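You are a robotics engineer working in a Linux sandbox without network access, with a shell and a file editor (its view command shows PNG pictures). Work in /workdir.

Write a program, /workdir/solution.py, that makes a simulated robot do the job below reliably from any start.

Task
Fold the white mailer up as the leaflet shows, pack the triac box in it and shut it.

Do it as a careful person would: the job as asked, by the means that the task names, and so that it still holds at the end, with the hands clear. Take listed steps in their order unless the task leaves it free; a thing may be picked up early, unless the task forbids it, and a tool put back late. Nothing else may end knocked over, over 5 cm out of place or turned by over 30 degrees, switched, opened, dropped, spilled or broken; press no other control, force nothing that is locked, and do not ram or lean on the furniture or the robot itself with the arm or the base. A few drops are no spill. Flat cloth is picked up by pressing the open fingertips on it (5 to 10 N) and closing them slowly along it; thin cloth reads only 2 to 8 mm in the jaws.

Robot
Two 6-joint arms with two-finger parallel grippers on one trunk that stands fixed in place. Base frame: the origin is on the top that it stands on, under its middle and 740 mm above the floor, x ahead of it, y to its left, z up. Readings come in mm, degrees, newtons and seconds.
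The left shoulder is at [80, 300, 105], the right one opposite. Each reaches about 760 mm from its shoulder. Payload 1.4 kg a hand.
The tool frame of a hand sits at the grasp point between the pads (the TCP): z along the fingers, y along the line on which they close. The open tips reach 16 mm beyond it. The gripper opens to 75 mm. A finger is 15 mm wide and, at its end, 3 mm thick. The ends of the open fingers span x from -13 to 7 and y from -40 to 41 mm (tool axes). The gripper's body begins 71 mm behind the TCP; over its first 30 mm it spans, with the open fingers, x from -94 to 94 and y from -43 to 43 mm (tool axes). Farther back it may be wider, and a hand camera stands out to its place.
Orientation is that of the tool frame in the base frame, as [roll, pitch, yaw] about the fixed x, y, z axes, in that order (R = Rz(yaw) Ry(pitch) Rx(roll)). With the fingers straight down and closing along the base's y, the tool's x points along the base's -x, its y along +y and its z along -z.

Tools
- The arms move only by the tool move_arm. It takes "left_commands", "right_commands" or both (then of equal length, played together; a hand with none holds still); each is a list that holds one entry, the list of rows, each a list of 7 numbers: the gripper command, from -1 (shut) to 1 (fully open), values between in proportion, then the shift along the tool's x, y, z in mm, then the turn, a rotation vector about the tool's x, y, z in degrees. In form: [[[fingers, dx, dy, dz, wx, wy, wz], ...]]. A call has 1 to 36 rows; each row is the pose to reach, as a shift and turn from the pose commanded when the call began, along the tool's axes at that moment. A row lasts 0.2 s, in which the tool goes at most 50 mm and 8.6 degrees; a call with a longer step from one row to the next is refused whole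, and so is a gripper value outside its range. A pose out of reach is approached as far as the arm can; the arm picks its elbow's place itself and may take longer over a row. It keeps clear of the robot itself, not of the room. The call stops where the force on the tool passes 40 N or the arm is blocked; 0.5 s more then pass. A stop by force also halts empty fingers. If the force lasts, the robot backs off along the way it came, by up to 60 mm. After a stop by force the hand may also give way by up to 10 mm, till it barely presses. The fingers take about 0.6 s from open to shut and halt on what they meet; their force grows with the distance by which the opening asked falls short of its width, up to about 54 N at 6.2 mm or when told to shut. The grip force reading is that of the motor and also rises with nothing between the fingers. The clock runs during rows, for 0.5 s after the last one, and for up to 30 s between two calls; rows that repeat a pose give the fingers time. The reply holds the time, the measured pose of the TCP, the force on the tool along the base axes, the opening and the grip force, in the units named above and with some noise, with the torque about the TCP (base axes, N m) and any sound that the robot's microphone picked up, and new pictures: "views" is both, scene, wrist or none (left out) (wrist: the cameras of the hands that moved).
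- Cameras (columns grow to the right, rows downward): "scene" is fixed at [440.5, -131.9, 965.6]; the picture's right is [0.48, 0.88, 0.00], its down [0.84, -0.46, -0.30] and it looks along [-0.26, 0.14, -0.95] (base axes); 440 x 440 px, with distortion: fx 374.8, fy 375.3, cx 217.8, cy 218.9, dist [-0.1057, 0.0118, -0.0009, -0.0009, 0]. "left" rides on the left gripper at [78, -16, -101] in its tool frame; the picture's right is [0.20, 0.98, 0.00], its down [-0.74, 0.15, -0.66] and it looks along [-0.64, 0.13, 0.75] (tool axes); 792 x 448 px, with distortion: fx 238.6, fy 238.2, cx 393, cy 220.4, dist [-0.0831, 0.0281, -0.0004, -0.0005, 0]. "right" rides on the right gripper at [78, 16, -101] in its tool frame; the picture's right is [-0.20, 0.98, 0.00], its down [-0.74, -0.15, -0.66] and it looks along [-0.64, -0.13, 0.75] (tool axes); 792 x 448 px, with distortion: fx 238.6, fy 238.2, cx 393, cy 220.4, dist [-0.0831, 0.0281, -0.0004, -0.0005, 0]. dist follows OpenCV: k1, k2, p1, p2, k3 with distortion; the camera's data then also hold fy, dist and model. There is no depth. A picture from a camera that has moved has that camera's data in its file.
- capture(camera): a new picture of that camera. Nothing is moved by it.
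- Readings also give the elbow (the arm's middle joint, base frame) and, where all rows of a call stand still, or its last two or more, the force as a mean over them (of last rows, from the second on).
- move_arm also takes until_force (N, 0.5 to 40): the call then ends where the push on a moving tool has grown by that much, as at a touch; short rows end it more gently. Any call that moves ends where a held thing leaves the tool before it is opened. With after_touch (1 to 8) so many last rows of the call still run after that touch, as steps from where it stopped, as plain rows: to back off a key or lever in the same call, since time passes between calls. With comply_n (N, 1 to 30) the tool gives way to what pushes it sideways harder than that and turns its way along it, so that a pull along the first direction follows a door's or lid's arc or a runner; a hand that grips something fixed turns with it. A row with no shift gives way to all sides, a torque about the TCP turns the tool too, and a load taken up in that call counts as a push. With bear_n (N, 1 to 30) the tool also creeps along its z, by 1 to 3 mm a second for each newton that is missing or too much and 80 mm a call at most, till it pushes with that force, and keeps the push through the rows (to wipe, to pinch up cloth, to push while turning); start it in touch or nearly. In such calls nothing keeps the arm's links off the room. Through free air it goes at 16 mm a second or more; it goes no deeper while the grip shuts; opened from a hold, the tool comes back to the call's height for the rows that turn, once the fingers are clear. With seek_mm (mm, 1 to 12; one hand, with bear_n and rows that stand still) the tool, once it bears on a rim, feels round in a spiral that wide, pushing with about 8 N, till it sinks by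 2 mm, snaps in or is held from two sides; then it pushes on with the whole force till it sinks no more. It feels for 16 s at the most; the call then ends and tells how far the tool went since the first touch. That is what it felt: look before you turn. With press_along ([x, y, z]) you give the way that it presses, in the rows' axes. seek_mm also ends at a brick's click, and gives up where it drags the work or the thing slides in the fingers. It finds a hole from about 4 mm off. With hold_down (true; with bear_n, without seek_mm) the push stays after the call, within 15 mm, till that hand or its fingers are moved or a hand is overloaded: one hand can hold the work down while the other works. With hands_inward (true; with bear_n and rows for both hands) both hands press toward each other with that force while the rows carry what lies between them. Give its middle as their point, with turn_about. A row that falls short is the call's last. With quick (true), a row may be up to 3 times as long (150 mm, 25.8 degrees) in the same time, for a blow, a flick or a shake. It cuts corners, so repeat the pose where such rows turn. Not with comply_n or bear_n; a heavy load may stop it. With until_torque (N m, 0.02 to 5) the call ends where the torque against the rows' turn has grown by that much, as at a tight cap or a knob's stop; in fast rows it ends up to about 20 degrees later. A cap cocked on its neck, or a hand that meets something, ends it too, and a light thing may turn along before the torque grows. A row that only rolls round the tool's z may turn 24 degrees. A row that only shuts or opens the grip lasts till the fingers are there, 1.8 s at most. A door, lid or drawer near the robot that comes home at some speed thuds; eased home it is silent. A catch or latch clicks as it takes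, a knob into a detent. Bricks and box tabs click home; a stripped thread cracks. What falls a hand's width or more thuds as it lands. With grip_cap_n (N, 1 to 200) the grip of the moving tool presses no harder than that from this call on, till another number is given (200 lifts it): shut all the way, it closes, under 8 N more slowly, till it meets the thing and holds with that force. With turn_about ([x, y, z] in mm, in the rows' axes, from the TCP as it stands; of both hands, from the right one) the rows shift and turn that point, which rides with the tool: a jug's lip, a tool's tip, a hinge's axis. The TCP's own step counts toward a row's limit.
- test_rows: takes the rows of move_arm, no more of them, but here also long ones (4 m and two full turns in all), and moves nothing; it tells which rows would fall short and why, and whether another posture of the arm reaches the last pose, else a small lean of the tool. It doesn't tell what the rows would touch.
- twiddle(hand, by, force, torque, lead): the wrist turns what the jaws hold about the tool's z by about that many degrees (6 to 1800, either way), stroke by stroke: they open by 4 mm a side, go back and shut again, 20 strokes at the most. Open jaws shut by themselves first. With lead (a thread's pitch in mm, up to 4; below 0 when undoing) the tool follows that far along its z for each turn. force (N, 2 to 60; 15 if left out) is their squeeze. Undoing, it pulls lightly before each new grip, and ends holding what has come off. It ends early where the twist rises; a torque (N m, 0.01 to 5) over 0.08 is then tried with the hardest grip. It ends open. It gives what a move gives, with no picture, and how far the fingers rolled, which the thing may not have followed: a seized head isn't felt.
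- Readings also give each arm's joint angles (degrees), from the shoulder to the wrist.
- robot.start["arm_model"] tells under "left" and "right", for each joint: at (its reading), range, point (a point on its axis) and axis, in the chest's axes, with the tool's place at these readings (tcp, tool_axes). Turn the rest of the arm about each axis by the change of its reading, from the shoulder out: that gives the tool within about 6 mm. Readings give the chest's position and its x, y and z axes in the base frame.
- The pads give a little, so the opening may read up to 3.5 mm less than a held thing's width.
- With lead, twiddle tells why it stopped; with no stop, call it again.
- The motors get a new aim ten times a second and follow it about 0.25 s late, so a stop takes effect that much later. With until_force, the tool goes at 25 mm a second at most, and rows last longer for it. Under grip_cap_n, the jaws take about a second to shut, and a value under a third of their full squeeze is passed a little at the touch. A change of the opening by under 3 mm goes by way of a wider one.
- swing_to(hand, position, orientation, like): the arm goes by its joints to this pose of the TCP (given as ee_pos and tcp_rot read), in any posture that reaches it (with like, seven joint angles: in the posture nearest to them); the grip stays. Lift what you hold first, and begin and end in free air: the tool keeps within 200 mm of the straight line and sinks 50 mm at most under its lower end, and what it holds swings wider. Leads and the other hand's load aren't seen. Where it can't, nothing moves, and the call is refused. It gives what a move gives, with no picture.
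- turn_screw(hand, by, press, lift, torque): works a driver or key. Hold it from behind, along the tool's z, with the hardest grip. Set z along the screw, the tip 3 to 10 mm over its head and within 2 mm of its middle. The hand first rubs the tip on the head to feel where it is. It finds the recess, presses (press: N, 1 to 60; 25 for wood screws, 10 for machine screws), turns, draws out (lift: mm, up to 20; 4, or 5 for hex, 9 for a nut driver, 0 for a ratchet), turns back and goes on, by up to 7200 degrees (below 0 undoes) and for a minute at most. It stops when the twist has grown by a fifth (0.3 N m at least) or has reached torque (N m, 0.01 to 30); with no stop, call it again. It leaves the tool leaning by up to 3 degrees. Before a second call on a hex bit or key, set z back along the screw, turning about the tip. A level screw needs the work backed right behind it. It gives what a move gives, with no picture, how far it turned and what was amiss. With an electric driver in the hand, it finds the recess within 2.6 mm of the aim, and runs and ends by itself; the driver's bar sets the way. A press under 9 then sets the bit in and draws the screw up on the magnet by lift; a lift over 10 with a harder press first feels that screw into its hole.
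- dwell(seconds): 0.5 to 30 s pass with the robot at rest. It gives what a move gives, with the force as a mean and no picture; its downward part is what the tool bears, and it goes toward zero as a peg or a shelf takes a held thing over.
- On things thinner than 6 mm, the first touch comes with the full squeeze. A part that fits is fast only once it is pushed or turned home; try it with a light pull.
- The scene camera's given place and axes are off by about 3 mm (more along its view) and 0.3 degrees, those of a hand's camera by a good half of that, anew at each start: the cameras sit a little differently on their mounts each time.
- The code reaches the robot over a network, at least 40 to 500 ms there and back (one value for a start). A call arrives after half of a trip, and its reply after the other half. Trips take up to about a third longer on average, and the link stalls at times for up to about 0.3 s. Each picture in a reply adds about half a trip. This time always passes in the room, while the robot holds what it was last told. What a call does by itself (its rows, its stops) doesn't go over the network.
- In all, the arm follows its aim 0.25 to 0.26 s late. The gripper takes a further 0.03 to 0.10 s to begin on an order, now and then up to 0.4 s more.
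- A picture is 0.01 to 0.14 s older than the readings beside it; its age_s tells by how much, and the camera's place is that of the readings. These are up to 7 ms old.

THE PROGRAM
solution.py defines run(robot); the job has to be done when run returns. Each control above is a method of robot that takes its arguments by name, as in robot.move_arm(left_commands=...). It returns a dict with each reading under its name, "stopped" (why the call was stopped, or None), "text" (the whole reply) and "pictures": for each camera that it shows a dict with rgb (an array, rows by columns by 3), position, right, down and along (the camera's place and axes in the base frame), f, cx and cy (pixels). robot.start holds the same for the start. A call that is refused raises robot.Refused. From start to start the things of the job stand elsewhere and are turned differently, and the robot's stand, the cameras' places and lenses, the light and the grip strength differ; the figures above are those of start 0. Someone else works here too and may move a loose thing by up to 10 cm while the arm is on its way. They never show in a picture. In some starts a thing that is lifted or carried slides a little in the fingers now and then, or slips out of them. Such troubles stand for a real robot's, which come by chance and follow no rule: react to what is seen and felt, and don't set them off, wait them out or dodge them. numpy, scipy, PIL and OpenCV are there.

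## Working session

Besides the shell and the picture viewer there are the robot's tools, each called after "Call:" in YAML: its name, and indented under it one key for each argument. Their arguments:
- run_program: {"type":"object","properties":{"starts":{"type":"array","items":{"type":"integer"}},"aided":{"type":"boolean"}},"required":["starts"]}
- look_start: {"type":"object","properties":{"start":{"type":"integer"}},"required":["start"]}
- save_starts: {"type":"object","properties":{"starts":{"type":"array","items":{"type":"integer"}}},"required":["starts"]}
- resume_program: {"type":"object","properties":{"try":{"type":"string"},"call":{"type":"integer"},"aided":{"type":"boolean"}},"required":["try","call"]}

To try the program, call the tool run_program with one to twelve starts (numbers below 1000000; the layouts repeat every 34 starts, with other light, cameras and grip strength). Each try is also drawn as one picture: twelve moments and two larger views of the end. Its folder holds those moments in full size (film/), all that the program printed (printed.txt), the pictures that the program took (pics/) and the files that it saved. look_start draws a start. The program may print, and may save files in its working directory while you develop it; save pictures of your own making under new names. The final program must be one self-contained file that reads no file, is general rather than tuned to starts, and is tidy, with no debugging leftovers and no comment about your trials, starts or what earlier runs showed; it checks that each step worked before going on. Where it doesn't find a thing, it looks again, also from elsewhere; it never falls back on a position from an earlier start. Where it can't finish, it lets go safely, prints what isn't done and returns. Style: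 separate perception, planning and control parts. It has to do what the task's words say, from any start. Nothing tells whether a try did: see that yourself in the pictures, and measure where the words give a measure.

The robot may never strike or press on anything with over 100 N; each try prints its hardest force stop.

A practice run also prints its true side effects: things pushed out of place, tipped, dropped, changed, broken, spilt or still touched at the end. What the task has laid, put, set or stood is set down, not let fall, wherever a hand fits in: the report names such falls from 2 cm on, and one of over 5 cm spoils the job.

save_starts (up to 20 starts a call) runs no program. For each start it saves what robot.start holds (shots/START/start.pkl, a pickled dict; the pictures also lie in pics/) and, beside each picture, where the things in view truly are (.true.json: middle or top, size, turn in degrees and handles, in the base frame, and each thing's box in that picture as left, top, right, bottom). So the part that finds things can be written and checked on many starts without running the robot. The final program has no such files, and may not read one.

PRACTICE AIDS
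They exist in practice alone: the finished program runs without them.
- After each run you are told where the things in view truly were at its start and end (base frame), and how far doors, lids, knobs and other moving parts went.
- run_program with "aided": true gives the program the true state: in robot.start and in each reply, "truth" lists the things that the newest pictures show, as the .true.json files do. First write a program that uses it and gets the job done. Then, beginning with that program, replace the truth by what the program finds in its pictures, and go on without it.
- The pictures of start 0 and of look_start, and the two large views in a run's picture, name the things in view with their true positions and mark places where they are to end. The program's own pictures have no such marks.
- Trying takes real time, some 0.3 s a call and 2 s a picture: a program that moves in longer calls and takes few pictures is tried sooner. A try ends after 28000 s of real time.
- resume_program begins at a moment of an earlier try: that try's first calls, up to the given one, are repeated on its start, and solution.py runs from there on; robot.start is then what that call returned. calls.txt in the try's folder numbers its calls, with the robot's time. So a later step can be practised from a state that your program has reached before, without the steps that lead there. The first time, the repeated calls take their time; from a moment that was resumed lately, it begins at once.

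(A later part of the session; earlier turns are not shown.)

View /workdir/v/a.png

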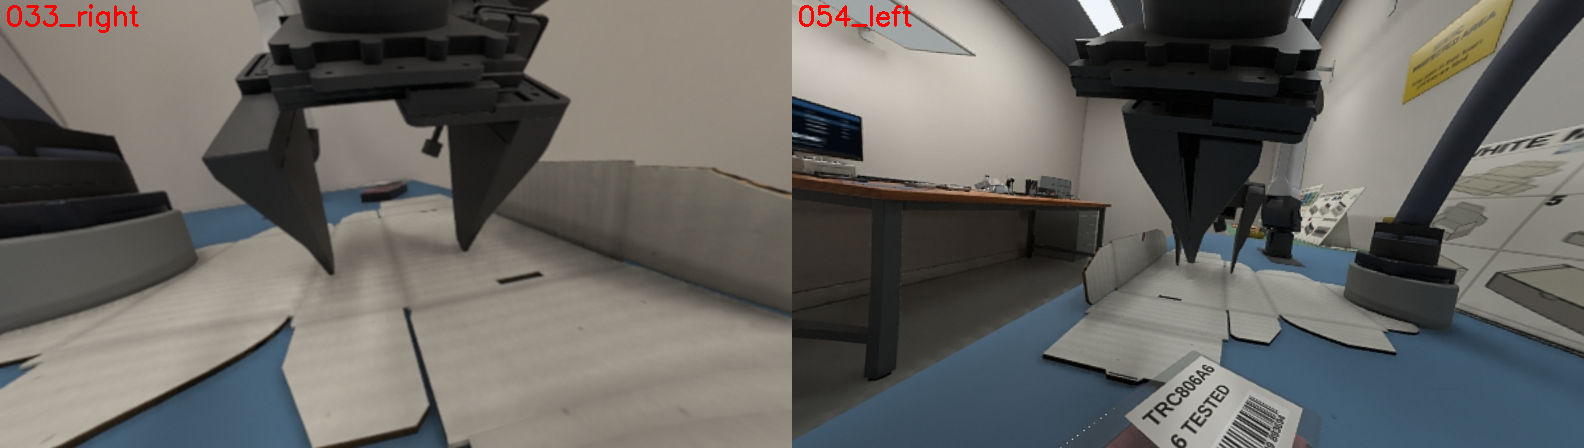

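```bash
cd /workdir; ls; ls dev; wc -l dev/*.py; cat dev/base.py; cat dev/mot.py
```

```text
dev
o
pics
runs
shots
solution.py
start0
v
__pycache__
base.py
cal_008_start0_left.pkl
cal_008_start0_right.pkl
cal_008_start33_left.pkl
cal_008_start33_right.pkl
calib1.pkl
calib1.py
calib2.py
dry.py
kin.py
model.py
mosaic.py
mot.py
portrait.py
rect.py
show.py
   68 dev/base.py
   18 dev/calib1.py
   36 dev/calib2.py
   25 dev/dry.py
   19 dev/kin.py
   98 dev/model.py
   23 dev/mosaic.py
  100 dev/mot.py
   19 dev/portrait.py
   21 dev/rect.py
   14 dev/show.py
  441 total
import numpy as np, cv2
from scipy.spatial.transform import Rotation as Rot
np.set_printoptions(precision=1,suppress=True,linewidth=170)
def unit(v):
    v=np.asarray(v,float); return v/np.linalg.norm(v)
def pose(R,p):
    T=np.eye(4);T[:3,:3]=R;T[:3,3]=p;return T
def inv(T):
    return pose(T[:3,:3].T,-T[:3,:3].T@T[:3,3])
def rotv(v): return Rot.from_rotvec(np.asarray(v,float),degrees=True).as_matrix()
def R_of(x,z):
    z=unit(z);x=np.array(x,float);x=unit(x-z*(x@z))
    return np.c_[x,np.cross(z,x),z]
def turn(a,p,deg):
    R=rotv(np.asarray(a,float)*deg);p=np.asarray(p,float);return pose(R,p-R@p)
PTS=np.array([[60,0,64],[80,0,105],[80,0,369],[325,0,429],[399,0,429],[434,0,429.]])
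Q0=np.array([0,0,90,0,90,0.])
LO=np.array([-148,-88,2,-88,2,-118.]);HI=np.array([173,118,175,88,178,118.])
def chain(side):
    s=1 if side=='left' else -1
    return PTS+[0,300*s,0],np.array([[0,0,-s],[0,1,0],[0,1,0],[0,1,0],[0,0,s],[-s,0,0.]]),pose([[0,0,1],[0,1,0],[-1,0,0]],[565.3,300*s,385])
def fk(side,q,links=False):
    P,A,T=chain(side);M=np.eye(4);L=[]
    for p,a,d in zip(P,A,np.asarray(q)-Q0):
        M=M@turn(a,p,d);L.append(M)
    return (M@T,L) if links else M@T
def ik(side,T):
    s=1 if side=='left' else -1
    R=T[:3,:3];w=T[:3,3]-166.3*R[:,2]-44*R[:,0]-[60,300*s,105]
    yaw=np.arctan2(w[1],w[0]);c,sn=np.cos(yaw),np.sin(yaw)
    Rl=np.array([[c,sn,0],[-sn,c,0],[0,0,1]])@R
    z=Rl[:,2];side_a=np.arcsin(np.clip(z[1],-1,1));pitch=np.arctan2(-z[2],z[0])
    if pitch<-np.pi/2: pitch+=2*np.pi
    B=rotv([0,np.degrees(pitch),0])@rotv([0,0,np.degrees(side_a)])
    y=B.T@Rl[:,1];roll=np.arctan2(y[2],y[1])
    u=np.hypot(w[0],w[1])-20-74*np.cos(pitch);h=w[2]+74*np.sin(pitch)
    l1,l2=264,np.hypot(245,60);d=np.hypot(u,h)
    ce=(d*d-l1*l1-l2*l2)/(2*l1*l2)
    if abs(ce)>1: return np.full(6,np.nan)
    e=np.arccos(ce);q2=np.arctan2(u,h)-np.arctan2(l2*np.sin(e),l1+l2*np.cos(e))
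    q3=e+np.arctan2(60,245)
    q4=pitch-(q2+q3-np.pi/2)
    return np.degrees([-s*yaw,q2,q3,q4,np.pi/2+s*side_a,-s*roll])
def margin(side,T):
    q=ik(side,T)
    return -999 if np.isnan(q).any() else min((q-LO).min(),(HI-q).min())
def read(r,h):
    return pose(Rot.from_euler('xyz',r[h+'_tcp_rot'],degrees=True).as_matrix(),r[h+'_ee_pos'])
def swing(robot,h,T):
    q=ik(h,T)
    return robot.swing_to(hand=h,position=[float(v) for v in T[:3,3]],orientation=[float(v) for v in Rot.from_matrix(T[:3,:3]).as_euler('xyz',degrees=True)])
CAM={'left':pose(np.array([[0.20,0.98,0],[-0.74,0.15,-0.66],[-0.64,0.13,0.75]]).T,[78,-16,-101]),
     'right':pose(np.array([[-0.20,0.98,0],[-0.74,-0.15,-0.66],[-0.64,-0.13,0.75]]).T,[78,16,-101])}
for k in CAM: CAM[k][:3,:3]=Rot.from_matrix(CAM[k][:3,:3]).as_matrix()
if __name__=='__main__':
    import pickle
    s=pickle.load(open('/workdir/shots/0/start.pkl','rb'))
    for h in ('left','right'):
        print(ik(h,read(s,h)),s[h+'_joint angles'])
        q=np.array([30,10,100,40,70,50.]);print(ik(h,fk(h,q)))
    print(fk('left',[46.3, 2.0,100.5, 69.7, 98.0, 45.8]))
def jac(side,q,pt=None):
    P,A,_=chain(side);T,L=fk(side,q,True);J=np.zeros((6,6));pt=T[:3,3] if pt is None else pt
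    for i in range(6):
        a=L[i][:3,:3]@A[i];p=L[i][:3,:3]@P[i]+L[i][:3,3]
        J[:3,i]=np.cross(a,pt-p);J[3:,i]=a
    return J
def joints(r,h): return np.delete(np.array(r[h+'_joint angles'],float),2)
from base import *
import pickle
HANDS=('left','right')
SHORT={'front wall':'F','back wall':'B','lid':'L','tuck flap':'T','left front ear':'lfe','right front ear':'rfe','left back ear':'lbe','right back ear':'rbe',
 'left outer wall':'lo','right outer wall':'ro','left wall top':'lt','right wall top':'rt','left inner wall':'li','right inner wall':'ri','left lid wing':'lw','right lid wing':'rw'}
def truth_of(r):
    out={}
    for t in r.get('truth',[]):
        n=t['name']
        if n=='white mailer': out['M']=t
        elif n=='triac box': out['box']=t
        elif n.startswith('white mailer ') and n[13:] in SHORT: out[SHORT[n[13:]]]=t
    return out
def true_frame(r):
    t=truth_of(r)['M'];c=t['centre']
    return pose(rotv([0,0,t['yaw']]),[c[0],c[1],0])
def tstr(r):
    t=truth_of(r);s=''
    if 'M' in t: s+='M %s y%s t%s |'%([int(v) for v in t['M']['centre']],t['M']['yaw'],t['M']['tilt'])
    for k in SHORT.values():
        if k in t and abs(t[k]['now'])>0.5: s+=' %s%d'%(k,t[k]['now'])
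    return s
def between(A,B,u):
    rv=Rot.from_matrix(A[:3,:3].T@B[:3,:3]).as_rotvec(degrees=True)
    return pose(A[:3,:3]@rotv(rv*u),A[:3,3]+(B[:3,3]-A[:3,3])*u)
def gap(A,B):
    return np.linalg.norm(A[:3,3]-B[:3,3]),np.degrees(Rot.from_matrix(A[:3,:3].T@B[:3,:3]).magnitude())
def shifted(T,d):
    T=T.copy();T[:3,3]+=d;return T
TIP=np.array([0,0,16.])
def tip_pose(R,p,tip=TIP): return pose(R,np.asarray(p,float)-R@tip)
class Bot:
    def __init__(s,robot,cmd=None,grip=None,off=None):
        s.robot=robot;s.r=robot.start;s.log=[]
        s.off=off or {h:np.zeros(6) for h in HANDS}
        s.out=open('out.txt','w',buffering=1)
        s.cmd=cmd or {h:s.where(h) for h in HANDS}
        s.grip=grip or {h:s.r[h+'_grip_width']/37.5-1 for h in HANDS}
        s.grip={h:float(np.clip(g,-1,1)) for h,g in s.grip.items()}
        s.F=np.eye(4)
    def where(s,h): return fk(h,ik(h,read(s.r,h))+s.off[h])
    def motor(s,h,T):
        q=ik(h,T)-s.off[h]
        if np.isnan(q).any() or (q<LO).any() or (q>HI).any(): s.say('LIMIT',h,q)
        return fk(h,q)
    def say(s,*a): print(*a,file=s.out)
    def note(s,tag,hands=HANDS):
        r=s.r;Fi=inv(s.F);txt='%-7s #%d'%(tag,len(s.log))
        for h in hands:
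            T=Fi@s.where(h);C=Fi@s.cmd[h]
            txt+=' %s tip%s cmd-%s F%s'%(h[0],T[:3,3]+T[:3,:3]@TIP,C[:3,3]+C[:3,:3]@TIP-T[:3,3]-T[:3,:3]@TIP,Fi[:3,:3]@np.array(r[h+'_force']))
        snd=[l for l in r['text'].split('\n') if 'sound' in l or 'heard' in l]
        s.say(txt,tstr(r),r['stopped'] or '',*snd)
    def swing(s,h,T):
        s.r=swing(s.robot,h,s.motor(h,T));s.cmd[h]=T.copy();s.log.append((dict(s.cmd),s.r));return s.r
    def shot(s,cam):
        r=s.robot.capture(camera=cam);s.log.append((dict(s.cmd),dict(s.r,pictures=r['pictures'],truth=r.get('truth',[]))));return r['pictures'][cam]
    def move(s,left=None,right=None,step=20,turn=7,hold=0,**kw):
        """left/right: list of poses or (pose,grip); played together key by key"""
        keys={h:k for h,k in (('left',left),('right',right)) if k is not None}
        for h in keys:
            if not isinstance(keys[h],list): keys[h]=[keys[h]]
        n=max(len(k) for k in keys.values());rows={h:[] for h in keys};cur={h:(s.cmd[h],s.grip[h]) for h in keys}
        for i in range(n):
            nxt={}
            for h,k in keys.items():
                e=k[min(i,len(k)-1)];nxt[h]=e if isinstance(e,tuple) else (e,cur[h][1])
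                if nxt[h][0] is None: nxt[h]=(cur[h][0],nxt[h][1])
            m=max(max(np.ceil(gap(cur[h][0],nxt[h][0])[0]/step-1e-6),np.ceil(gap(cur[h][0],nxt[h][0])[1]/turn-1e-6),1) for h in keys)
            for j in range(1,int(m)+1):
                for h in keys: rows[h].append((between(cur[h][0],nxt[h][0],j/m),cur[h][1]+(nxt[h][1]-cur[h][1])*j/m))
            cur=nxt
        for h in keys: rows[h]+=[rows[h][-1]]*hold
        N=len(next(iter(rows.values())))
        for a in range(0,N,36):
            args={}
            for h in keys:
                I=inv(s.motor(h,s.cmd[h]));L=[]
                for T,g in rows[h][a:a+36]:
                    D=I@s.motor(h,T);L.append([float(np.clip(g,-1,1))]+[float(v) for v in D[:3,3]]+[float(v) for v in Rot.from_matrix(D[:3,:3]).as_rotvec(degrees=True)])
                args[h+'_commands']=[L]
            s.r=s.robot.move_arm(**args,**kw)
            for h in keys:
                s.cmd[h],s.grip[h]=rows[h][min(a+36,N)-1]
                if s.r['stopped']: s.cmd[h]=s.where(h)
            s.log.append((dict(s.cmd),s.r))
            if s.r['stopped']: break
        return s.r
    def save(s): pickle.dump(s.log,open('log.pkl','wb'))
def hand_R(az,tilt,roll=0,lean=0):
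    """fingers pointing down, tipped by tilt toward azimuth az; roll about the fingers"""
    return rotv([0,0,az])@rotv([0,-tilt,0])@rotv([lean,0,0])@np.diag([-1.,1,-1])@rotv([0,0,roll])

OFF={33:{'left':np.array([0.17,0.13,-0.06,0.72,2.03,0.33]),'right':np.array([-2.25,0.61,-0.03,1.87,-1.55,-1.66])},
     0:{'left':np.array([-1.88,2.23,-1.96,3.33,0.07,-6.01]),'right':np.array([2.98,-1.92,2.29,-4.24,0.55,5.12])}}
STIFF=np.array([80,80,80,10,10,10.])
def loaded(h,T,F,tip=TIP,Mo=(0,0,0)):
    """pose to command so that the hand rests at T while it pushes with F at its tip"""
    q=ik(h,T);J=jac(h,q,T[:3,3]+T[:3,:3]@tip)
    return fk(h,q+np.degrees(J.T@np.r_[np.asarray(F)/1000,Mo]/STIFF))
```

```bash
cd /workdir; cat dev/model.py; cat solution.py; ls start0 start0/pics; ls v
```

```text
from base import *
from scipy.ndimage import map_coordinates
def mirror(P): return [(-x,y) for x,y in P]
def flipy(P): return [(x,-y) for x,y in P]
EAR=[(85,54.5),(129.5,54.5),(132.5,57.5),(132.5,81.5),(108,96.6),(85,97.2)]
WING=[(76.7,102.5),(82,103),(90,106.7),(97.5,112.6),(104.3,120.5),(110.3,130.3),(116.3,144),(116.3,178.5),(76.7,193.3)]
OUTER=[(88.1,-52.8),(136.2,-52.8),(136.2,52.8),(88.1,52.8)]
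TOP=[(136.2,-48),(143.2,-48),(143.2,48),(136.2,48)]
INNER=[(143.2,-48),(189.5,-45.5),(189.5,45.5),(143.2,48)]
NOTCH=[(11*np.cos(a),-100+11*np.sin(a)) for a in np.radians([180,144,108,72,36,0])]
TUCK=[(72.5,199),(72.5,223),(70,232),(64,239),(55,241.5)]
# name: parent, hinge point, axis, outline (starts and ends on the hinge)
PANELS={
 'base':(None,None,None,[(-88.1,-51.5),(88.1,-51.5),(88.1,51.5),(-88.1,51.5)]),
 'F':('base',(0,-51.5),(-1,0),[(-85,-51.5),(-85,-100)]+NOTCH+[(85,-100),(85,-51.5)]),
 'B':('base',(0,51.5),(1,0),[(85,51.5),(85,99.6),(-85,99.6),(-85,51.5)]),
 'L':('B',(0,99.6),(1,0),[(76.7,99.6),(76.7,199),(-76.7,199),(-76.7,99.6)]),
 'T':('L',(0,199),(1,0),TUCK+mirror(TUCK)[::-1]),
}
for s,k in ((1,'r'),(-1,'l')):
    m=(lambda P:P) if s>0 else mirror
    PANELS[k+'fe']=('F',(85*s,0),(0,-s),m(flipy(EAR)))
    PANELS[k+'be']=('B',(85*s,0),(0,-s),m(EAR))
    PANELS[k+'o']=('base',(88.1*s,0),(0,-s),m(OUTER))
    PANELS[k+'t']=(k+'o',(136.2*s,0),(0,-s),m(TOP))
    PANELS[k+'i']=(k+'t',(143.2*s,0),(0,-s),m(INNER))
    PANELS[k+'w']=('L',(76.7*s,0),(0,-s),m(WING))
NAMES=list(PANELS)
def panel_poses(ang):
    T={'base':np.eye(4)}
    for n,(par,p,a,_) in PANELS.items():
        if par: T[n]=T[par]@turn([*a,0],[*p,1.5],ang.get(n,0))
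    return T
def inside(poly,P):
    poly=np.asarray(poly,float);a=poly;b=np.roll(poly,-1,0);x=P[:,0,None];y=P[:,1,None]
    with np.errstate(all='ignore'):
        c=((a[:,1]>y)!=(b[:,1]>y))&(x<(b[:,0]-a[:,0])*(y-a[:,1])/(b[:,1]-a[:,1])+a[:,0])
    return c.sum(1)%2==1
def rim_points(step=4):
    out=[]
    for k,n in enumerate(NAMES):
        poly=np.array(PANELS[n][3],float)
        for a,b in zip(poly,np.roll(poly,-1,0)):
            L=np.linalg.norm(b-a);t=(b-a)/L;m=max(1,int(round(L/step)))
            P=a+np.outer((np.arange(m)+.5)/m,b-a);nn=np.array([t[1],-t[0]])
            if inside(poly,((a+b)/2+0.2*nn)[None])[0]: nn=-nn
            near=np.zeros(m,int)
            for d,code in ((4,1),(0.3,2)):
                for o in NAMES:
                    if o!=n: near[inside(PANELS[o][3],P+d*nn)]=code
            for p,c in zip(P,near): out.append([k,*p,*t,*nn,c])
    return np.array(out)
RIM=rim_points()
def campose(c): return pose(Rot.from_matrix(np.c_[c['right'],c['down'],c['along']]).as_matrix(),c['position'])
def proj(c,T,P):
    Q=(np.asarray(P,float)-T[:3,3])@T[:3,:3];z=np.maximum(Q[...,2],1e-3);x=np.clip(Q[...,0]/z,-2.3,2.3);y=np.clip(Q[...,1]/z,-2.3,2.3)
    k1,k2,p1,p2,k3=c['dist'];r2=x*x+y*y;d=1+k1*r2+k2*r2*r2+k3*r2**3
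    return np.stack([c['f']*(x*d+2*p1*x*y+p2*(r2+2*x*x))+c['cx'],c['fy']*(y*d+p1*(r2+2*y*y)+2*p2*x*y)+c['cy']],-1)
def sample(im,uv):
    uv=np.asarray(uv,np.float32);sh=uv.shape[:-1];f=uv.reshape(-1,2);n=len(f);w=1000
    g=np.zeros(((n+w-1)//w*w,2),np.float32);g[:n]=f;g=g.reshape(-1,w,2)
    o=cv2.remap(im,g,None,cv2.INTER_LINEAR,borderMode=cv2.BORDER_REPLICATE)
    return o.reshape(-1,*im.shape[2:])[:n].reshape(*sh,*im.shape[2:])
def nudge(T,d):
    return T@pose(rotv(d[3:]),d[:3])
def fit_flat(c,T,coarse=True):
    red=c['rgb'][...,0].astype(np.float32);rgb=c['rgb'].astype(np.float32);H,W=red.shape
    S=RIM[RIM[:,7]==0];P=np.c_[S[:,1:3],np.full(len(S),3.)];N=np.c_[S[:,5:7],np.zeros(len(S))];Tn=np.c_[S[:,3:5],np.zeros(len(S))]
    def geo(T):
        uv=proj(c,T,P);t=proj(c,T,P+Tn*.2)-uv;n=np.c_[t[:,1],-t[:,0]];n/=np.linalg.norm(n,axis=1)[:,None]+1e-9
        n*=np.sign(((proj(c,T,P+N*.2)-uv)*n).sum(1))[:,None]
        ok=(uv[:,0]>4)&(uv[:,0]<W-5)&(uv[:,1]>4)&(uv[:,1]<H-5)
        return uv,n,ok
    if coarse:
        lg=np.log(red+20)
        for sig,rng,st in ((4,7,1.4),(2,1.5,0.5)):
            g=cv2.GaussianBlur(lg,(0,0),sig);G=np.dstack([cv2.Sobel(g,cv2.CV_32F,1,0),cv2.Sobel(g,cv2.CV_32F,0,1)])*sig/8
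            best=(-1,T)
            for rx in np.arange(-rng,rng+.01,st):
                for ry in np.arange(-rng,rng+.01,st):
                    for rz in np.arange(-rng,rng+.01,st*2):
                        T2=nudge(T,[0,0,0,rx,ry,rz]);uv,n,ok=geo(T2)
                        sc=(np.clip(-(sample(G,uv)*n).sum(1),-.1,.2)*ok).sum()
                        if sc>best[0]: best=(sc,T2)
            T=best[1]
    for rad in (10,8,6,4,3,2.5,2,2):
        uv,n,ok=geo(T);off=np.arange(-rad-1,rad+1.01,.5)
        pr=sample(red,uv[:,None]+off[:,None]*n[:,None]);g=pr[:,:-4]-pr[:,4:];o=off[2:-2]
        k=np.clip(g.argmax(1),1,len(o)-2);i=np.arange(len(k));a,b,d=g[i,k-1],g[i,k],g[i,k+1]
        e=o[k]+.25*np.clip((a-d)/np.minimum(a-2*b+d,-1e-6),-1,1)
        cin=sample(rgb,uv+(e[:,None]-2.5)*n);cout=sample(rgb,uv+(e[:,None]+3)*n)
        ok&=(b>12)&(cin[:,0]>.8*cin[:,2])&(cout[:,2]>1.25*cout[:,0])
        for it in range(3):
            tgt=uv+e[:,None]*n;u0=proj(c,T,P);r=((tgt-u0)*n).sum(1)
            J=np.stack([((proj(c,nudge(T,np.eye(6)[j]*.01),P)-u0)*n).sum(1)/.01 for j in range(6)],1)
            w=ok/(1+(r/(rad*.25))**2)
            T=nudge(T,np.linalg.solve(J.T@(J*w[:,None])+np.diag([.002]*3+[.02]*3),J.T@(w*r)))
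    return T,ok&(abs(r)<1),r,uv
import sys; sys.path.insert(0,'/workdir/dev')
from mot import *
def run(robot):
    b=Bot(robot,off=OFF[33]);M=true_frame(robot.start);M[:3,:3]=rotv([0,0,88.6]);b.F=M
    def P(R,p): return M@tip_pose(R,p)
    def PF(h,R,p,F): return loaded(h,P(R,p),M[:3,:3]@F)
    b.move(left=(None,-1),right=(None,1),hold=2)
    Rh=hand_R(0,35)
    def hold(y): b.move(right=[P(Rh,[-35,y,9])]+[PF('right',Rh,[-35,y,7],[0,0,-20])],hold=2,step=12)
    def unhold(y): b.move(right=[P(Rh,[-35,y,9]),P(Rh,[-35,y,25])])
    b.swing('right',P(Rh,[-35,-3,30]));hold(-3)
    R=rotv([35,0,0])@hand_R(180,45)
    b.swing('left',P(R,[45,-115,30]))
    b.move(left=P(R,[45,-110,-12]),hold=2,views='wrist')
    def arc(a,r,ft=0,fr=0):
        c,s=np.cos(np.radians(a)),np.sin(np.radians(a))
        Ra=rotv([35-np.clip(a,0,90)*0.3,0,0])@hand_R(180,45)
        return PF('left',Ra,[45,-51.5-r*c,1.5+r*s],[0,ft*s+fr*c,ft*c-fr*s])
    b.move(left=arc(-18,42),hold=2)
    b.move(left=[arc(a,38,4) for a in (-10,0,15,30,45)],hold=1,step=8);b.note('a45',['left'])
    b.move(left=[arc(a,38) for a in (30,15,0)],hold=1);b.note('free',['left'])
    b.move(left=[arc(a,38,5) for a in (15,30,45,60)],hold=1,step=8);b.note('a60',['left'])
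    b.move(left=[arc(a,38) for a in (45,30,15)],hold=1);b.note('free',['left'])
    unhold(-3);b.move(right=P(Rh,[-35,45,25]));hold(45)
    for top in (90,105,120,135,150):
        b.move(left=[arc(a,39,5.5,1) for a in range(top-60,top+1,15)],hold=1,step=8);b.note('a%d'%top,['left'])
        b.move(left=[arc(a,39) for a in range(top-15,top-61,-15)],hold=1);b.note('free',['left'])
    b.shot('right')
    # pry the side wall off the table
    b.move(left=shifted(b.cmd['left'],[20,0,50]))
    unhold(45);b.move(right=P(Rh,[-35,20,25]));hold(20)
    R=hand_R(180,40);tip=np.array([6,0,16.])
    def PS(p,F=(0,0,0)): return loaded('left',M@tip_pose(R,p,tip),M[:3,:3]@F,tip)
    b.move(left=[PS([200,-100,70]),PS([200,25,40]),PS([200,25,6])],hold=1)
    for z in (2,0,-2,-4): b.move(left=PS([200,25,z]),hold=1);b.note('z%d'%z,['left'])
    b.move(left=[PS([200,25,0]),PS([188,25,0],[-5,0,0])],hold=1,step=6);b.note('in',['left'])
    for a in (3,6,10,15,20,30):
        c,s=np.cos(np.radians(a)),np.sin(np.radians(a))
        b.move(left=PS([88+101*c,25,101*s],[-4*c-2*s,0,-4*s+2*c]),hold=1,step=6);b.note('p%d'%a,['left'])
    b.shot('left')
    b.move(left=PS([215,25,50]),hold=1);b.note('free',['left'])
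    b.move(left=PS([260,25,90]))
    # drag
    unhold(20)
    for f in (3,6):
        b.move(right=[P(Rh,[-35,20,9]),PF('right',Rh,[-35,20,6],[0,0,-f])],hold=1);b.note('press',['right'])
        b.move(right=PF('right',Rh,[-65,20,6],[0,0,-f]),hold=1,step=6);b.note('drag',['right'])
        b.move(right=[P(Rh,[-65,20,25]),P(Rh,[-35,20,25])])
    b.save()
start0:
pics

start0/pics:
000_left.json
000_left.png
000_right.json
000_right.png
000_scene.json
000_scene.png
008_start0.png
008_start33.png
a.png
m0.png
m1.png
s0.png
```

View /workdir/start0/pics/000_scene.png

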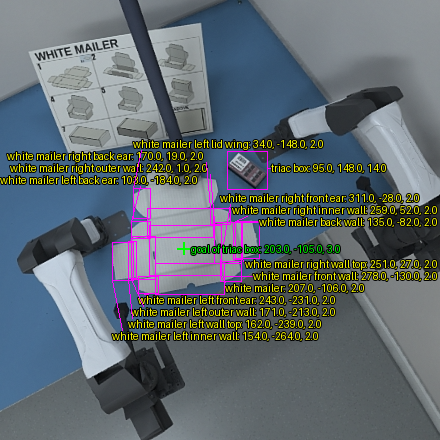

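View /workdir/v/m0.png

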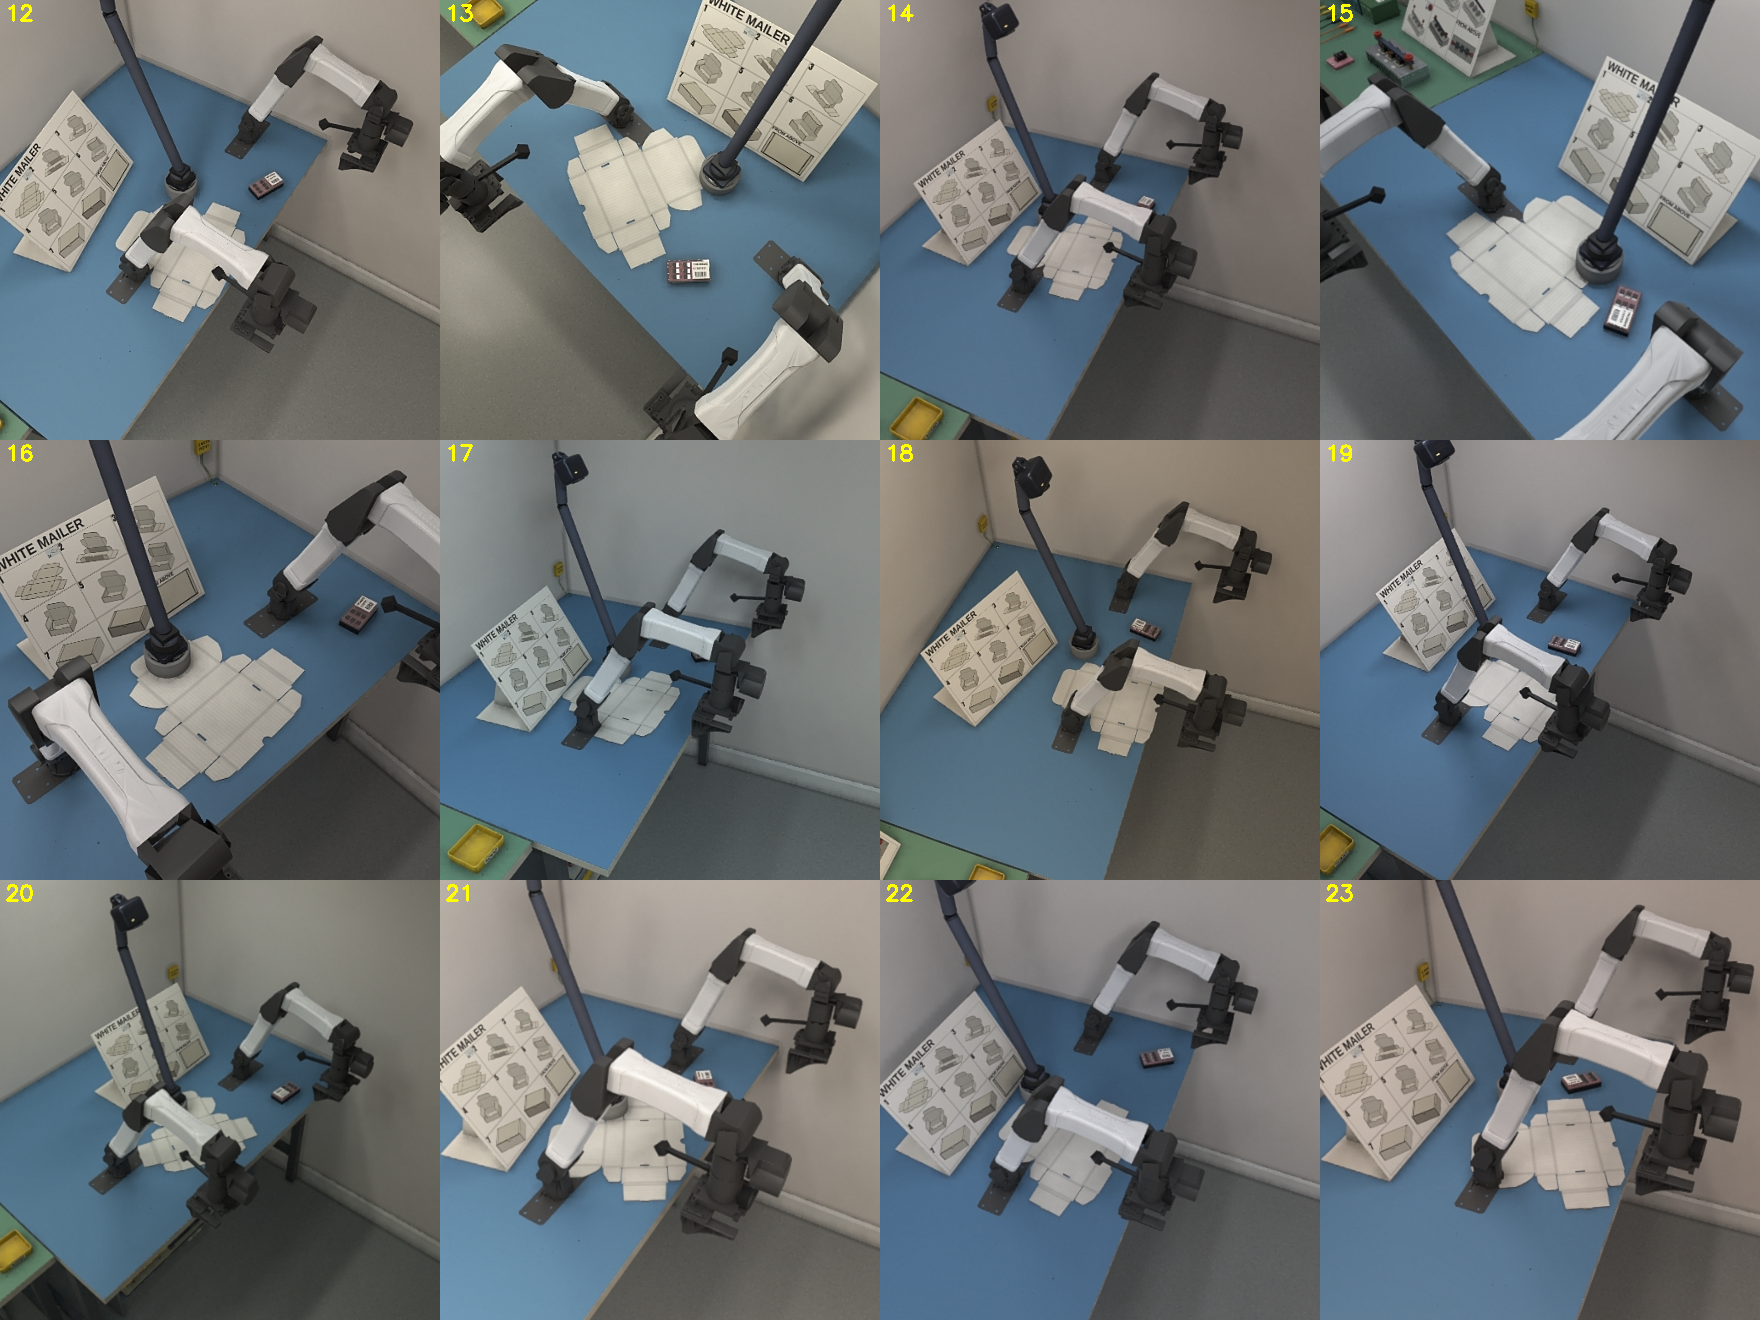

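```bash
cd /workdir; ls shots/0 shots/0/pics pics | head -40; cat shots/0/pics/*scene.true.json | head -c 5000; ls runs runs/012_start33 runs/012_start33/*/
```

```text
pics:

shots/0:
pics
start.pkl

shots/0/pics:
000_left.json
000_left.png
000_left.true.json
000_right.json
000_right.png
000_right.true.json
000_scene.json
000_scene.png
000_scene.true.json
{"time_s": 0.0, "things": [{"name": "white mailer", "centre": [207.0, -106.0, 2.0], "size": [176.0, 103.0, 3.0], "yaw": 72.0, "tilt": 0, "foot_top_z": [0.0, 3.0], "box": [149, 225, 221, 275]}, {"name": "triac box", "centre": [95.0, 148.0, 14.0], "size": [100.0, 52.0, 28.0], "yaw": -159.0, "tilt": 0, "foot_top_z": [0.0, 28.0], "box": [227, 151, 267, 189]}, {"name": "white mailer inside", "top": [203.0, -105.0, 3.0], "size": [132.0, 76.0], "yaw": 72.0}, {"name": "white mailer left front ear", "centre": [243.0, -231.0, 2.0], "handles": [[234.0, -246.0, 2.0]], "moves": "turns", "axis": [-0.95, 0.32, 0.0], "pivot": [252.0, -211.0, 2.0], "now": -0.0, "shut_open": [90.0, 0.0], "box": [138, 276, 158, 293]}, {"name": "white mailer front wall", "centre": [278.0, -130.0, 2.0], "moves": "turns", "axis": [-0.32, -0.95, 0.0], "pivot": [256.0, -122.0, 2.0], "now": 0.0, "shut_open": [90.0, 0.0], "box": [155, 263, 224, 294]}, {"name": "white mailer left outer wall", "centre": [171.0, -213.0, 2.0], "moves": "turns", "axis": [-0.95, 0.32, 0.0], "pivot": [179.0, -190.0, 2.0], "now": -0.0, "shut_open": [90.0, 0.0], "box": [131, 236, 155, 279]}, {"name": "white mailer left wall top", "centre": [162.0, -239.0, 2.0], "moves": "turns", "axis": [-0.95, 0.32, 0.0], "pivot": [164.0, -235.0, 2.0], "now": -0.0, "shut_open": [90.0, 0.0], "box": [128, 241, 136, 278]}, {"name": "white mailer left inner wall", "centre": [154.0, -264.0, 2.0], "handles":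 [[149.0, -279.0, 2.0]], "moves": "turns", "axis": [-0.95, 0.32, 0.0], "pivot": [161.0, -242.0, 2.0], "now": 0.0, "shut_open": [90.0, 0.0], "box": [112, 242, 133, 280]}, {"name": "white mailer right inner wall", "centre": [259.0, 52.0, 2.0], "handles": [[264.0, 67.0, 2.0]], "moves": "turns", "axis": [0.95, -0.32, 0.0], "pivot": [252.0, 30.0, 2.0], "now": 0.0, "shut_open": [90.0, 0.0], "box": [235, 221, 259, 258]}, {"name": "white mailer right front ear", "centre": [311.0, -28.0, 2.0], "handles": [[313.0, -10.0, 2.0]], "moves": "turns", "axis": [0.95, -0.32, 0.0], "pivot": [306.0, -50.0, 2.0], "now": -0.0, "shut_open": [90.0, 0.0], "box": [220, 261, 241, 281]}, {"name": "white mailer right wall top", "centre": [251.0, 27.0, 2.0], "moves": "turns", "axis": [0.95, -0.32, 0.0], "pivot": [250.0, 23.0, 2.0], "now": 0.0, "shut_open": [90.0, 0.0], "box": [233, 222, 242, 259]}, {"name": "white mailer left back ear", "centre": [103.0, -184.0, 2.0], "handles": [[101.0, -202.0, 2.0]], "moves": "turns", "axis": [-0.95, 0.32, 0.0], "pivot": [108.0, -162.0, 2.0], "now": 0.0, "shut_open": [90.0, 0.0], "box": [131, 221, 150, 238]}, {"name": "white mailer right outer wall", "centre": [242.0, 1.0, 2.0], "moves": "turns", "axis": [0.95, -0.32, 0.0], "pivot": [235.0, -22.0, 2.0], "now": -0.0, "shut_open": [90.0, 0.0], "box": [214, 222, 241, 263]}, {"name": "white mailer back wall", "centre": [135.0, -82.0, 2.0], "moves": "turns", "axis": [0.32, 0.95, 0.0], "pivot": [158.0, -90.0, 2.0], "now": -0.0, "shut_open": [90.0, 0.0], "box": [147, 208, 213, 237]}, {"name": "white mailer right back ear", "centre": [170.0, 19.0, 2.0], "handles": [[180.0, 34.0, 2.0]], "moves": "turns", "axis": [0.95, -0.32, 0.0], "pivot": [161.0, -1.0, 2.0], "now": 0.0, "shut_open": [90.0, 0.0], "box": [210, 208, 230, 224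]}, {"name": "white mailer left lid wing", "centre": [34.0, -148.0, 2.0], "handles": [[19.0, -157.0, 2.0]], "moves": "turns", "axis": [-0.95, 0.32, 0.0], "pivot": [42.0, -132.0, 2.0], "now": 0.0, "shut_open": [90.0, 0.0], "box": [133, 188, 150, 218]}]}runs:
003_start31
004_start31
005_start0
006_start0
007_start0
008_start0
008_start33
009_start33
010_start33
011_start33
012_start33

runs/012_start33:
calls.txt
film
film.png
log.pkl
out.txt
pics
printed.txt
solution.py

runs/012_start33/film/:
00_0s.png
01_15s.png
02_21s.png
03_34s.png
04_40s.png
05_52s.png
06_58s.png
07_72s.png
08_78s.png
09_91s.png
10_96s.png
11_103s.png

runs/012_start33/pics/:
000_left.json
000_left.png
000_right.json
000_right.png
000_scene.json
000_scene.png
006_left.json
006_left.png
033_right.json
033_right.png
054_left.json
054_left.png
```

```bash
cd /workdir; cat > dev/lay.py <<'E'
import json,glob
for s in range(34):
    T={}
    for f in glob.glob(f'/workdir/shots/{s}/pics/*.true.json'):
        for t in json.load(open(f))['things']: T[t['name']]=t
    m=T.get('white mailer');b=T.get('triac box')
    print(s,m and (m['centre'][:2],m['yaw']),b and (b['centre'][:2],b['yaw']),end=' | ' if s%2==0 else '\n')
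E
python3 dev/lay.py | sed 's/\.0//g'; cat runs/012_start33/out.txt | tail -12 | cut -c1-220; cat dev/dry.py dev/show.py o; cat runs/012_start33/calls.txt | head -5
```

```text
0 ([207, -106], 72) ([95, 148], -159) | 1 ([215, 161], 55) ([156, 513], -122)
2 ([152, 56], 67) ([199, 411], 50) | 3 ([229, -225], 88) ([169, 102], -85)
4 ([194, -152], 98) ([185, 144], 69) | 5 ([218, -74], 109) ([217, 225], 59)
6 ([160, 140], 98) ([127, 575], -125) | 7 ([177, -171], 86) ([195, 229], 8)
8 ([178, 26], 120) ([205, 367], -175) | 9 ([154, 21], 85) ([44, 480], -67)
10 ([151, 47], 124) ([151, 426], -93) | 11 ([182, 118], 106) ([71, 448], 177)
12 ([182, -173], 98) ([217, 145], 67) | 13 ([211, -150], 70) ([227, 112], 137)
14 ([168, -106], 96) ([261, 170], 82) | 15 ([137, -108], 95) ([47, 114], 25)
16 ([189, 11], 95) ([200, 419], 99) | 17 ([148, -144], 89) ([250, 208], 39)
18 ([206, -170], 90) ([184, 138], 169) | 19 ([241, -129], 87) ([219, 129], 5)
20 ([163, -56], 61) ([251, 311], -96) | 21 ([150, -69], 121) ([184, 211], 126)
22 ([212, -150], 83) ([294, 259], 34) | 23 ([207, -138], 116) ([145, 111], -137)
24 ([208, 210], 75) ([127, 531], -2) | 25 ([212, -89], 93) ([67, 138], -176)
26 ([197, -137], 107) ([71, 124], 27) | 27 ([253, -52], 101) ([200, 189], -160)
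28 ([115, 99], 91) ([161, 436], -159) | 29 ([150, 73], 81) ([200, 400], 149)
30 ([205, -178], 101) ([189, 181], 1) | 31 ([150, 70], -64) ([190, -247], 129)
32 ([225, -141], 108) ([188, 196], 81) | 33 ([252, -7], 89) ([228, 252], -118)
in      #34 l tip[170.1  24.5  10.3] cmd-[-3.3 -1.3  2.9] F[-0.5  0.7 -0.3] M [252, -7, 2] y89.0 t0 | F77 lfe-1 rfe-1 
p3      #35 l tip[169.7  22.7  16.5] cmd-[-1.8 -1.8  3.8] F[-0.7 -0.  -0.4] M [252, -7, 2] y89.0 t0 | F77 lfe-1 rfe-1 
p6      #36 l tip[168.2  21.8  22.8] cmd-[-0.7 -0.5  2.5] F[-0.3 -0.1 -0.7] M [252, -7, 2] y89.0 t0 | F77 lfe-1 rfe-1 
p10     #37 l tip[167.6  21.4  29.7] cmd-[-0.9  0.3  2.3] F[ 0.7  0.4 -0.6] M [252, -7, 2] y89.0 t0 | F77 lfe-1 rfe-1 
p15     #38 l tip[165.4  22.6  39.1] cmd-[-0.4 -0.3  1. ] F[ 0.5  0.3 -0.5] M [252, -7, 2] y89.0 t0 | F77 lfe-1 rfe-1 
p20     #39 l tip[162.5  23.8  46.7] cmd-[ 0.2 -1.1  1.2] F[-0.1 -1.1 -0.4] M [252, -7, 2] y89.0 t0 | F77 lfe-1 rfe-1 
p30     #40 l tip[156.1  24.3  61.2] cmd-[ 0.2 -0.8  1.2] F[ 0.  -0.3 -0.9] M [252, -7, 2] y89.0 t0 | F77 lfe-1 rfe-1 
free    #42 l tip[209.9  25.1  51.8] cmd-[ 0.5 -0.1  2.1] F[-1.1  0.2 -0.1] M [252, -7, 2] y89.0 t0 | F77 lfe-1 
press   #45 r tip[-35.7  19.4   7.4] cmd-[ -9.4   6.4 -10.5] F[-2.8  4.1  5.6] M [252, -7, 2] y89.0 t0 | F77 lfe-1 
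drag    #46 r tip[-58.9  17.8   8.1] cmd-[-15.4   8.2 -10.4] F[ 1.  -1.   0.6] M [253, -10, 2] y88.0 t0 | F77 lfe-1 
press   #48 r tip[-39.8  22.6   7.3] cmd-[-15.6   9.2 -18.9] F[-1.5  0.4 11. ] M [252, -10, 2] y88.0 t0 | F77 lfe-1 
drag    #49 r tip[-57.5  20.4   7.4] cmd-[-26.3  11.9 -17.4] F[ 2.3 -0.5  3.1] M [253, -12, 2] y88.0 t0 | F77 lfe-1 
import sys,os,runpy,json; sys.path.insert(0,'/workdir/dev')
from mot import *
class Dry:
    class Refused(Exception): pass
    def __init__(s,n):
        s.start=pickle.load(open(f'/workdir/shots/{n}/start.pkl','rb'));s.start['truth']=json.load(open(f'/workdir/shots/{n}/pics/000_scene.true.json'))['things']
        s.T={h:read(s.start,h) for h in HANDS};s.n=0
    def rep(s):
        r=dict(s.start);s.n+=1
        for h in HANDS: r[h+'_ee_pos']=s.T[h][:3,3];r[h+'_tcp_rot']=Rot.from_matrix(s.T[h][:3,:3]).as_euler('xyz',degrees=True)
        return r
    def move_arm(s,**k):
        for h in HANDS:
            if h+'_commands' in k:
                rows=np.array(k[h+'_commands'][0]);s.T[h]=s.T[h]@pose(rotv(rows[-1,4:]),rows[-1,1:4])
        return s.rep()
    def swing_to(s,hand,position,orientation,like=None):
        s.T[hand]=pose(Rot.from_euler('xyz',orientation,degrees=True).as_matrix(),position);return s.rep()
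    def capture(s,camera): return s.rep()
    def dwell(s,seconds): return s.rep()
os.chdir('/tmp');runpy.run_path('/workdir/solution.py')['run'](Dry(int(sys.argv[1])))
L=[l for l in open('/tmp/out.txt')];last='';seen=set()
for i,l in enumerate(L):
    if 'LIMIT' not in l: last=l.split()[0]
    elif last not in seen: seen.add(last);print('after',last,l.strip())
import sys,glob,cv2,numpy as np
d=sorted(glob.glob('/workdir/runs/*'),key=lambda p:int(p.split('/')[-1].split('_')[0]))[-1] if len(sys.argv)<2 or sys.argv[1]=='-' else glob.glob('/workdir/runs/'+sys.argv[1]+'*')[0]
f=[x for x in sorted(glob.glob(d+'/pics/*.png')) if '000_' not in x]
if len(sys.argv)>2: f=eval('f['+sys.argv[2]+']') if ':' in sys.argv[2] else [f[int(i)] for i in sys.argv[2].split(',')]
ims=[]
for x in f:
    im=cv2.imread(x)
    if 'scene' in x: im=cv2.copyMakeBorder(im,4,4,176,176,0)
    else: im=im[::-1,::-1].copy()
    cv2.putText(im,x.split('/')[-1][:-4],(5,25),0,0.9,(0,0,255),2);ims.append(im)
n=2 if len(ims)<=4 else 3
if n==3: ims=[cv2.resize(i,None,fx=2/3,fy=2/3,interpolation=cv2.INTER_AREA) for i in ims]
while len(ims)%n: ims.append(ims[0]*0)
cv2.imwrite('/workdir/v/a.png',np.vstack([np.hstack(ims[i:i+n]) for i in range(0,len(ims),n)]))
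#!/bin/bash
d=$(ls -d /workdir/runs/* | sort -V | tail -1); date +%T; cat $d/out.txt; grep -A12 Traceback $d/printed.txt | tail -5
1 1.7 s move_arm
2 3.4 s swing_to
3 6.7 s move_arm
4 8.1 s swing_to
5 9.8 s move_arm
```

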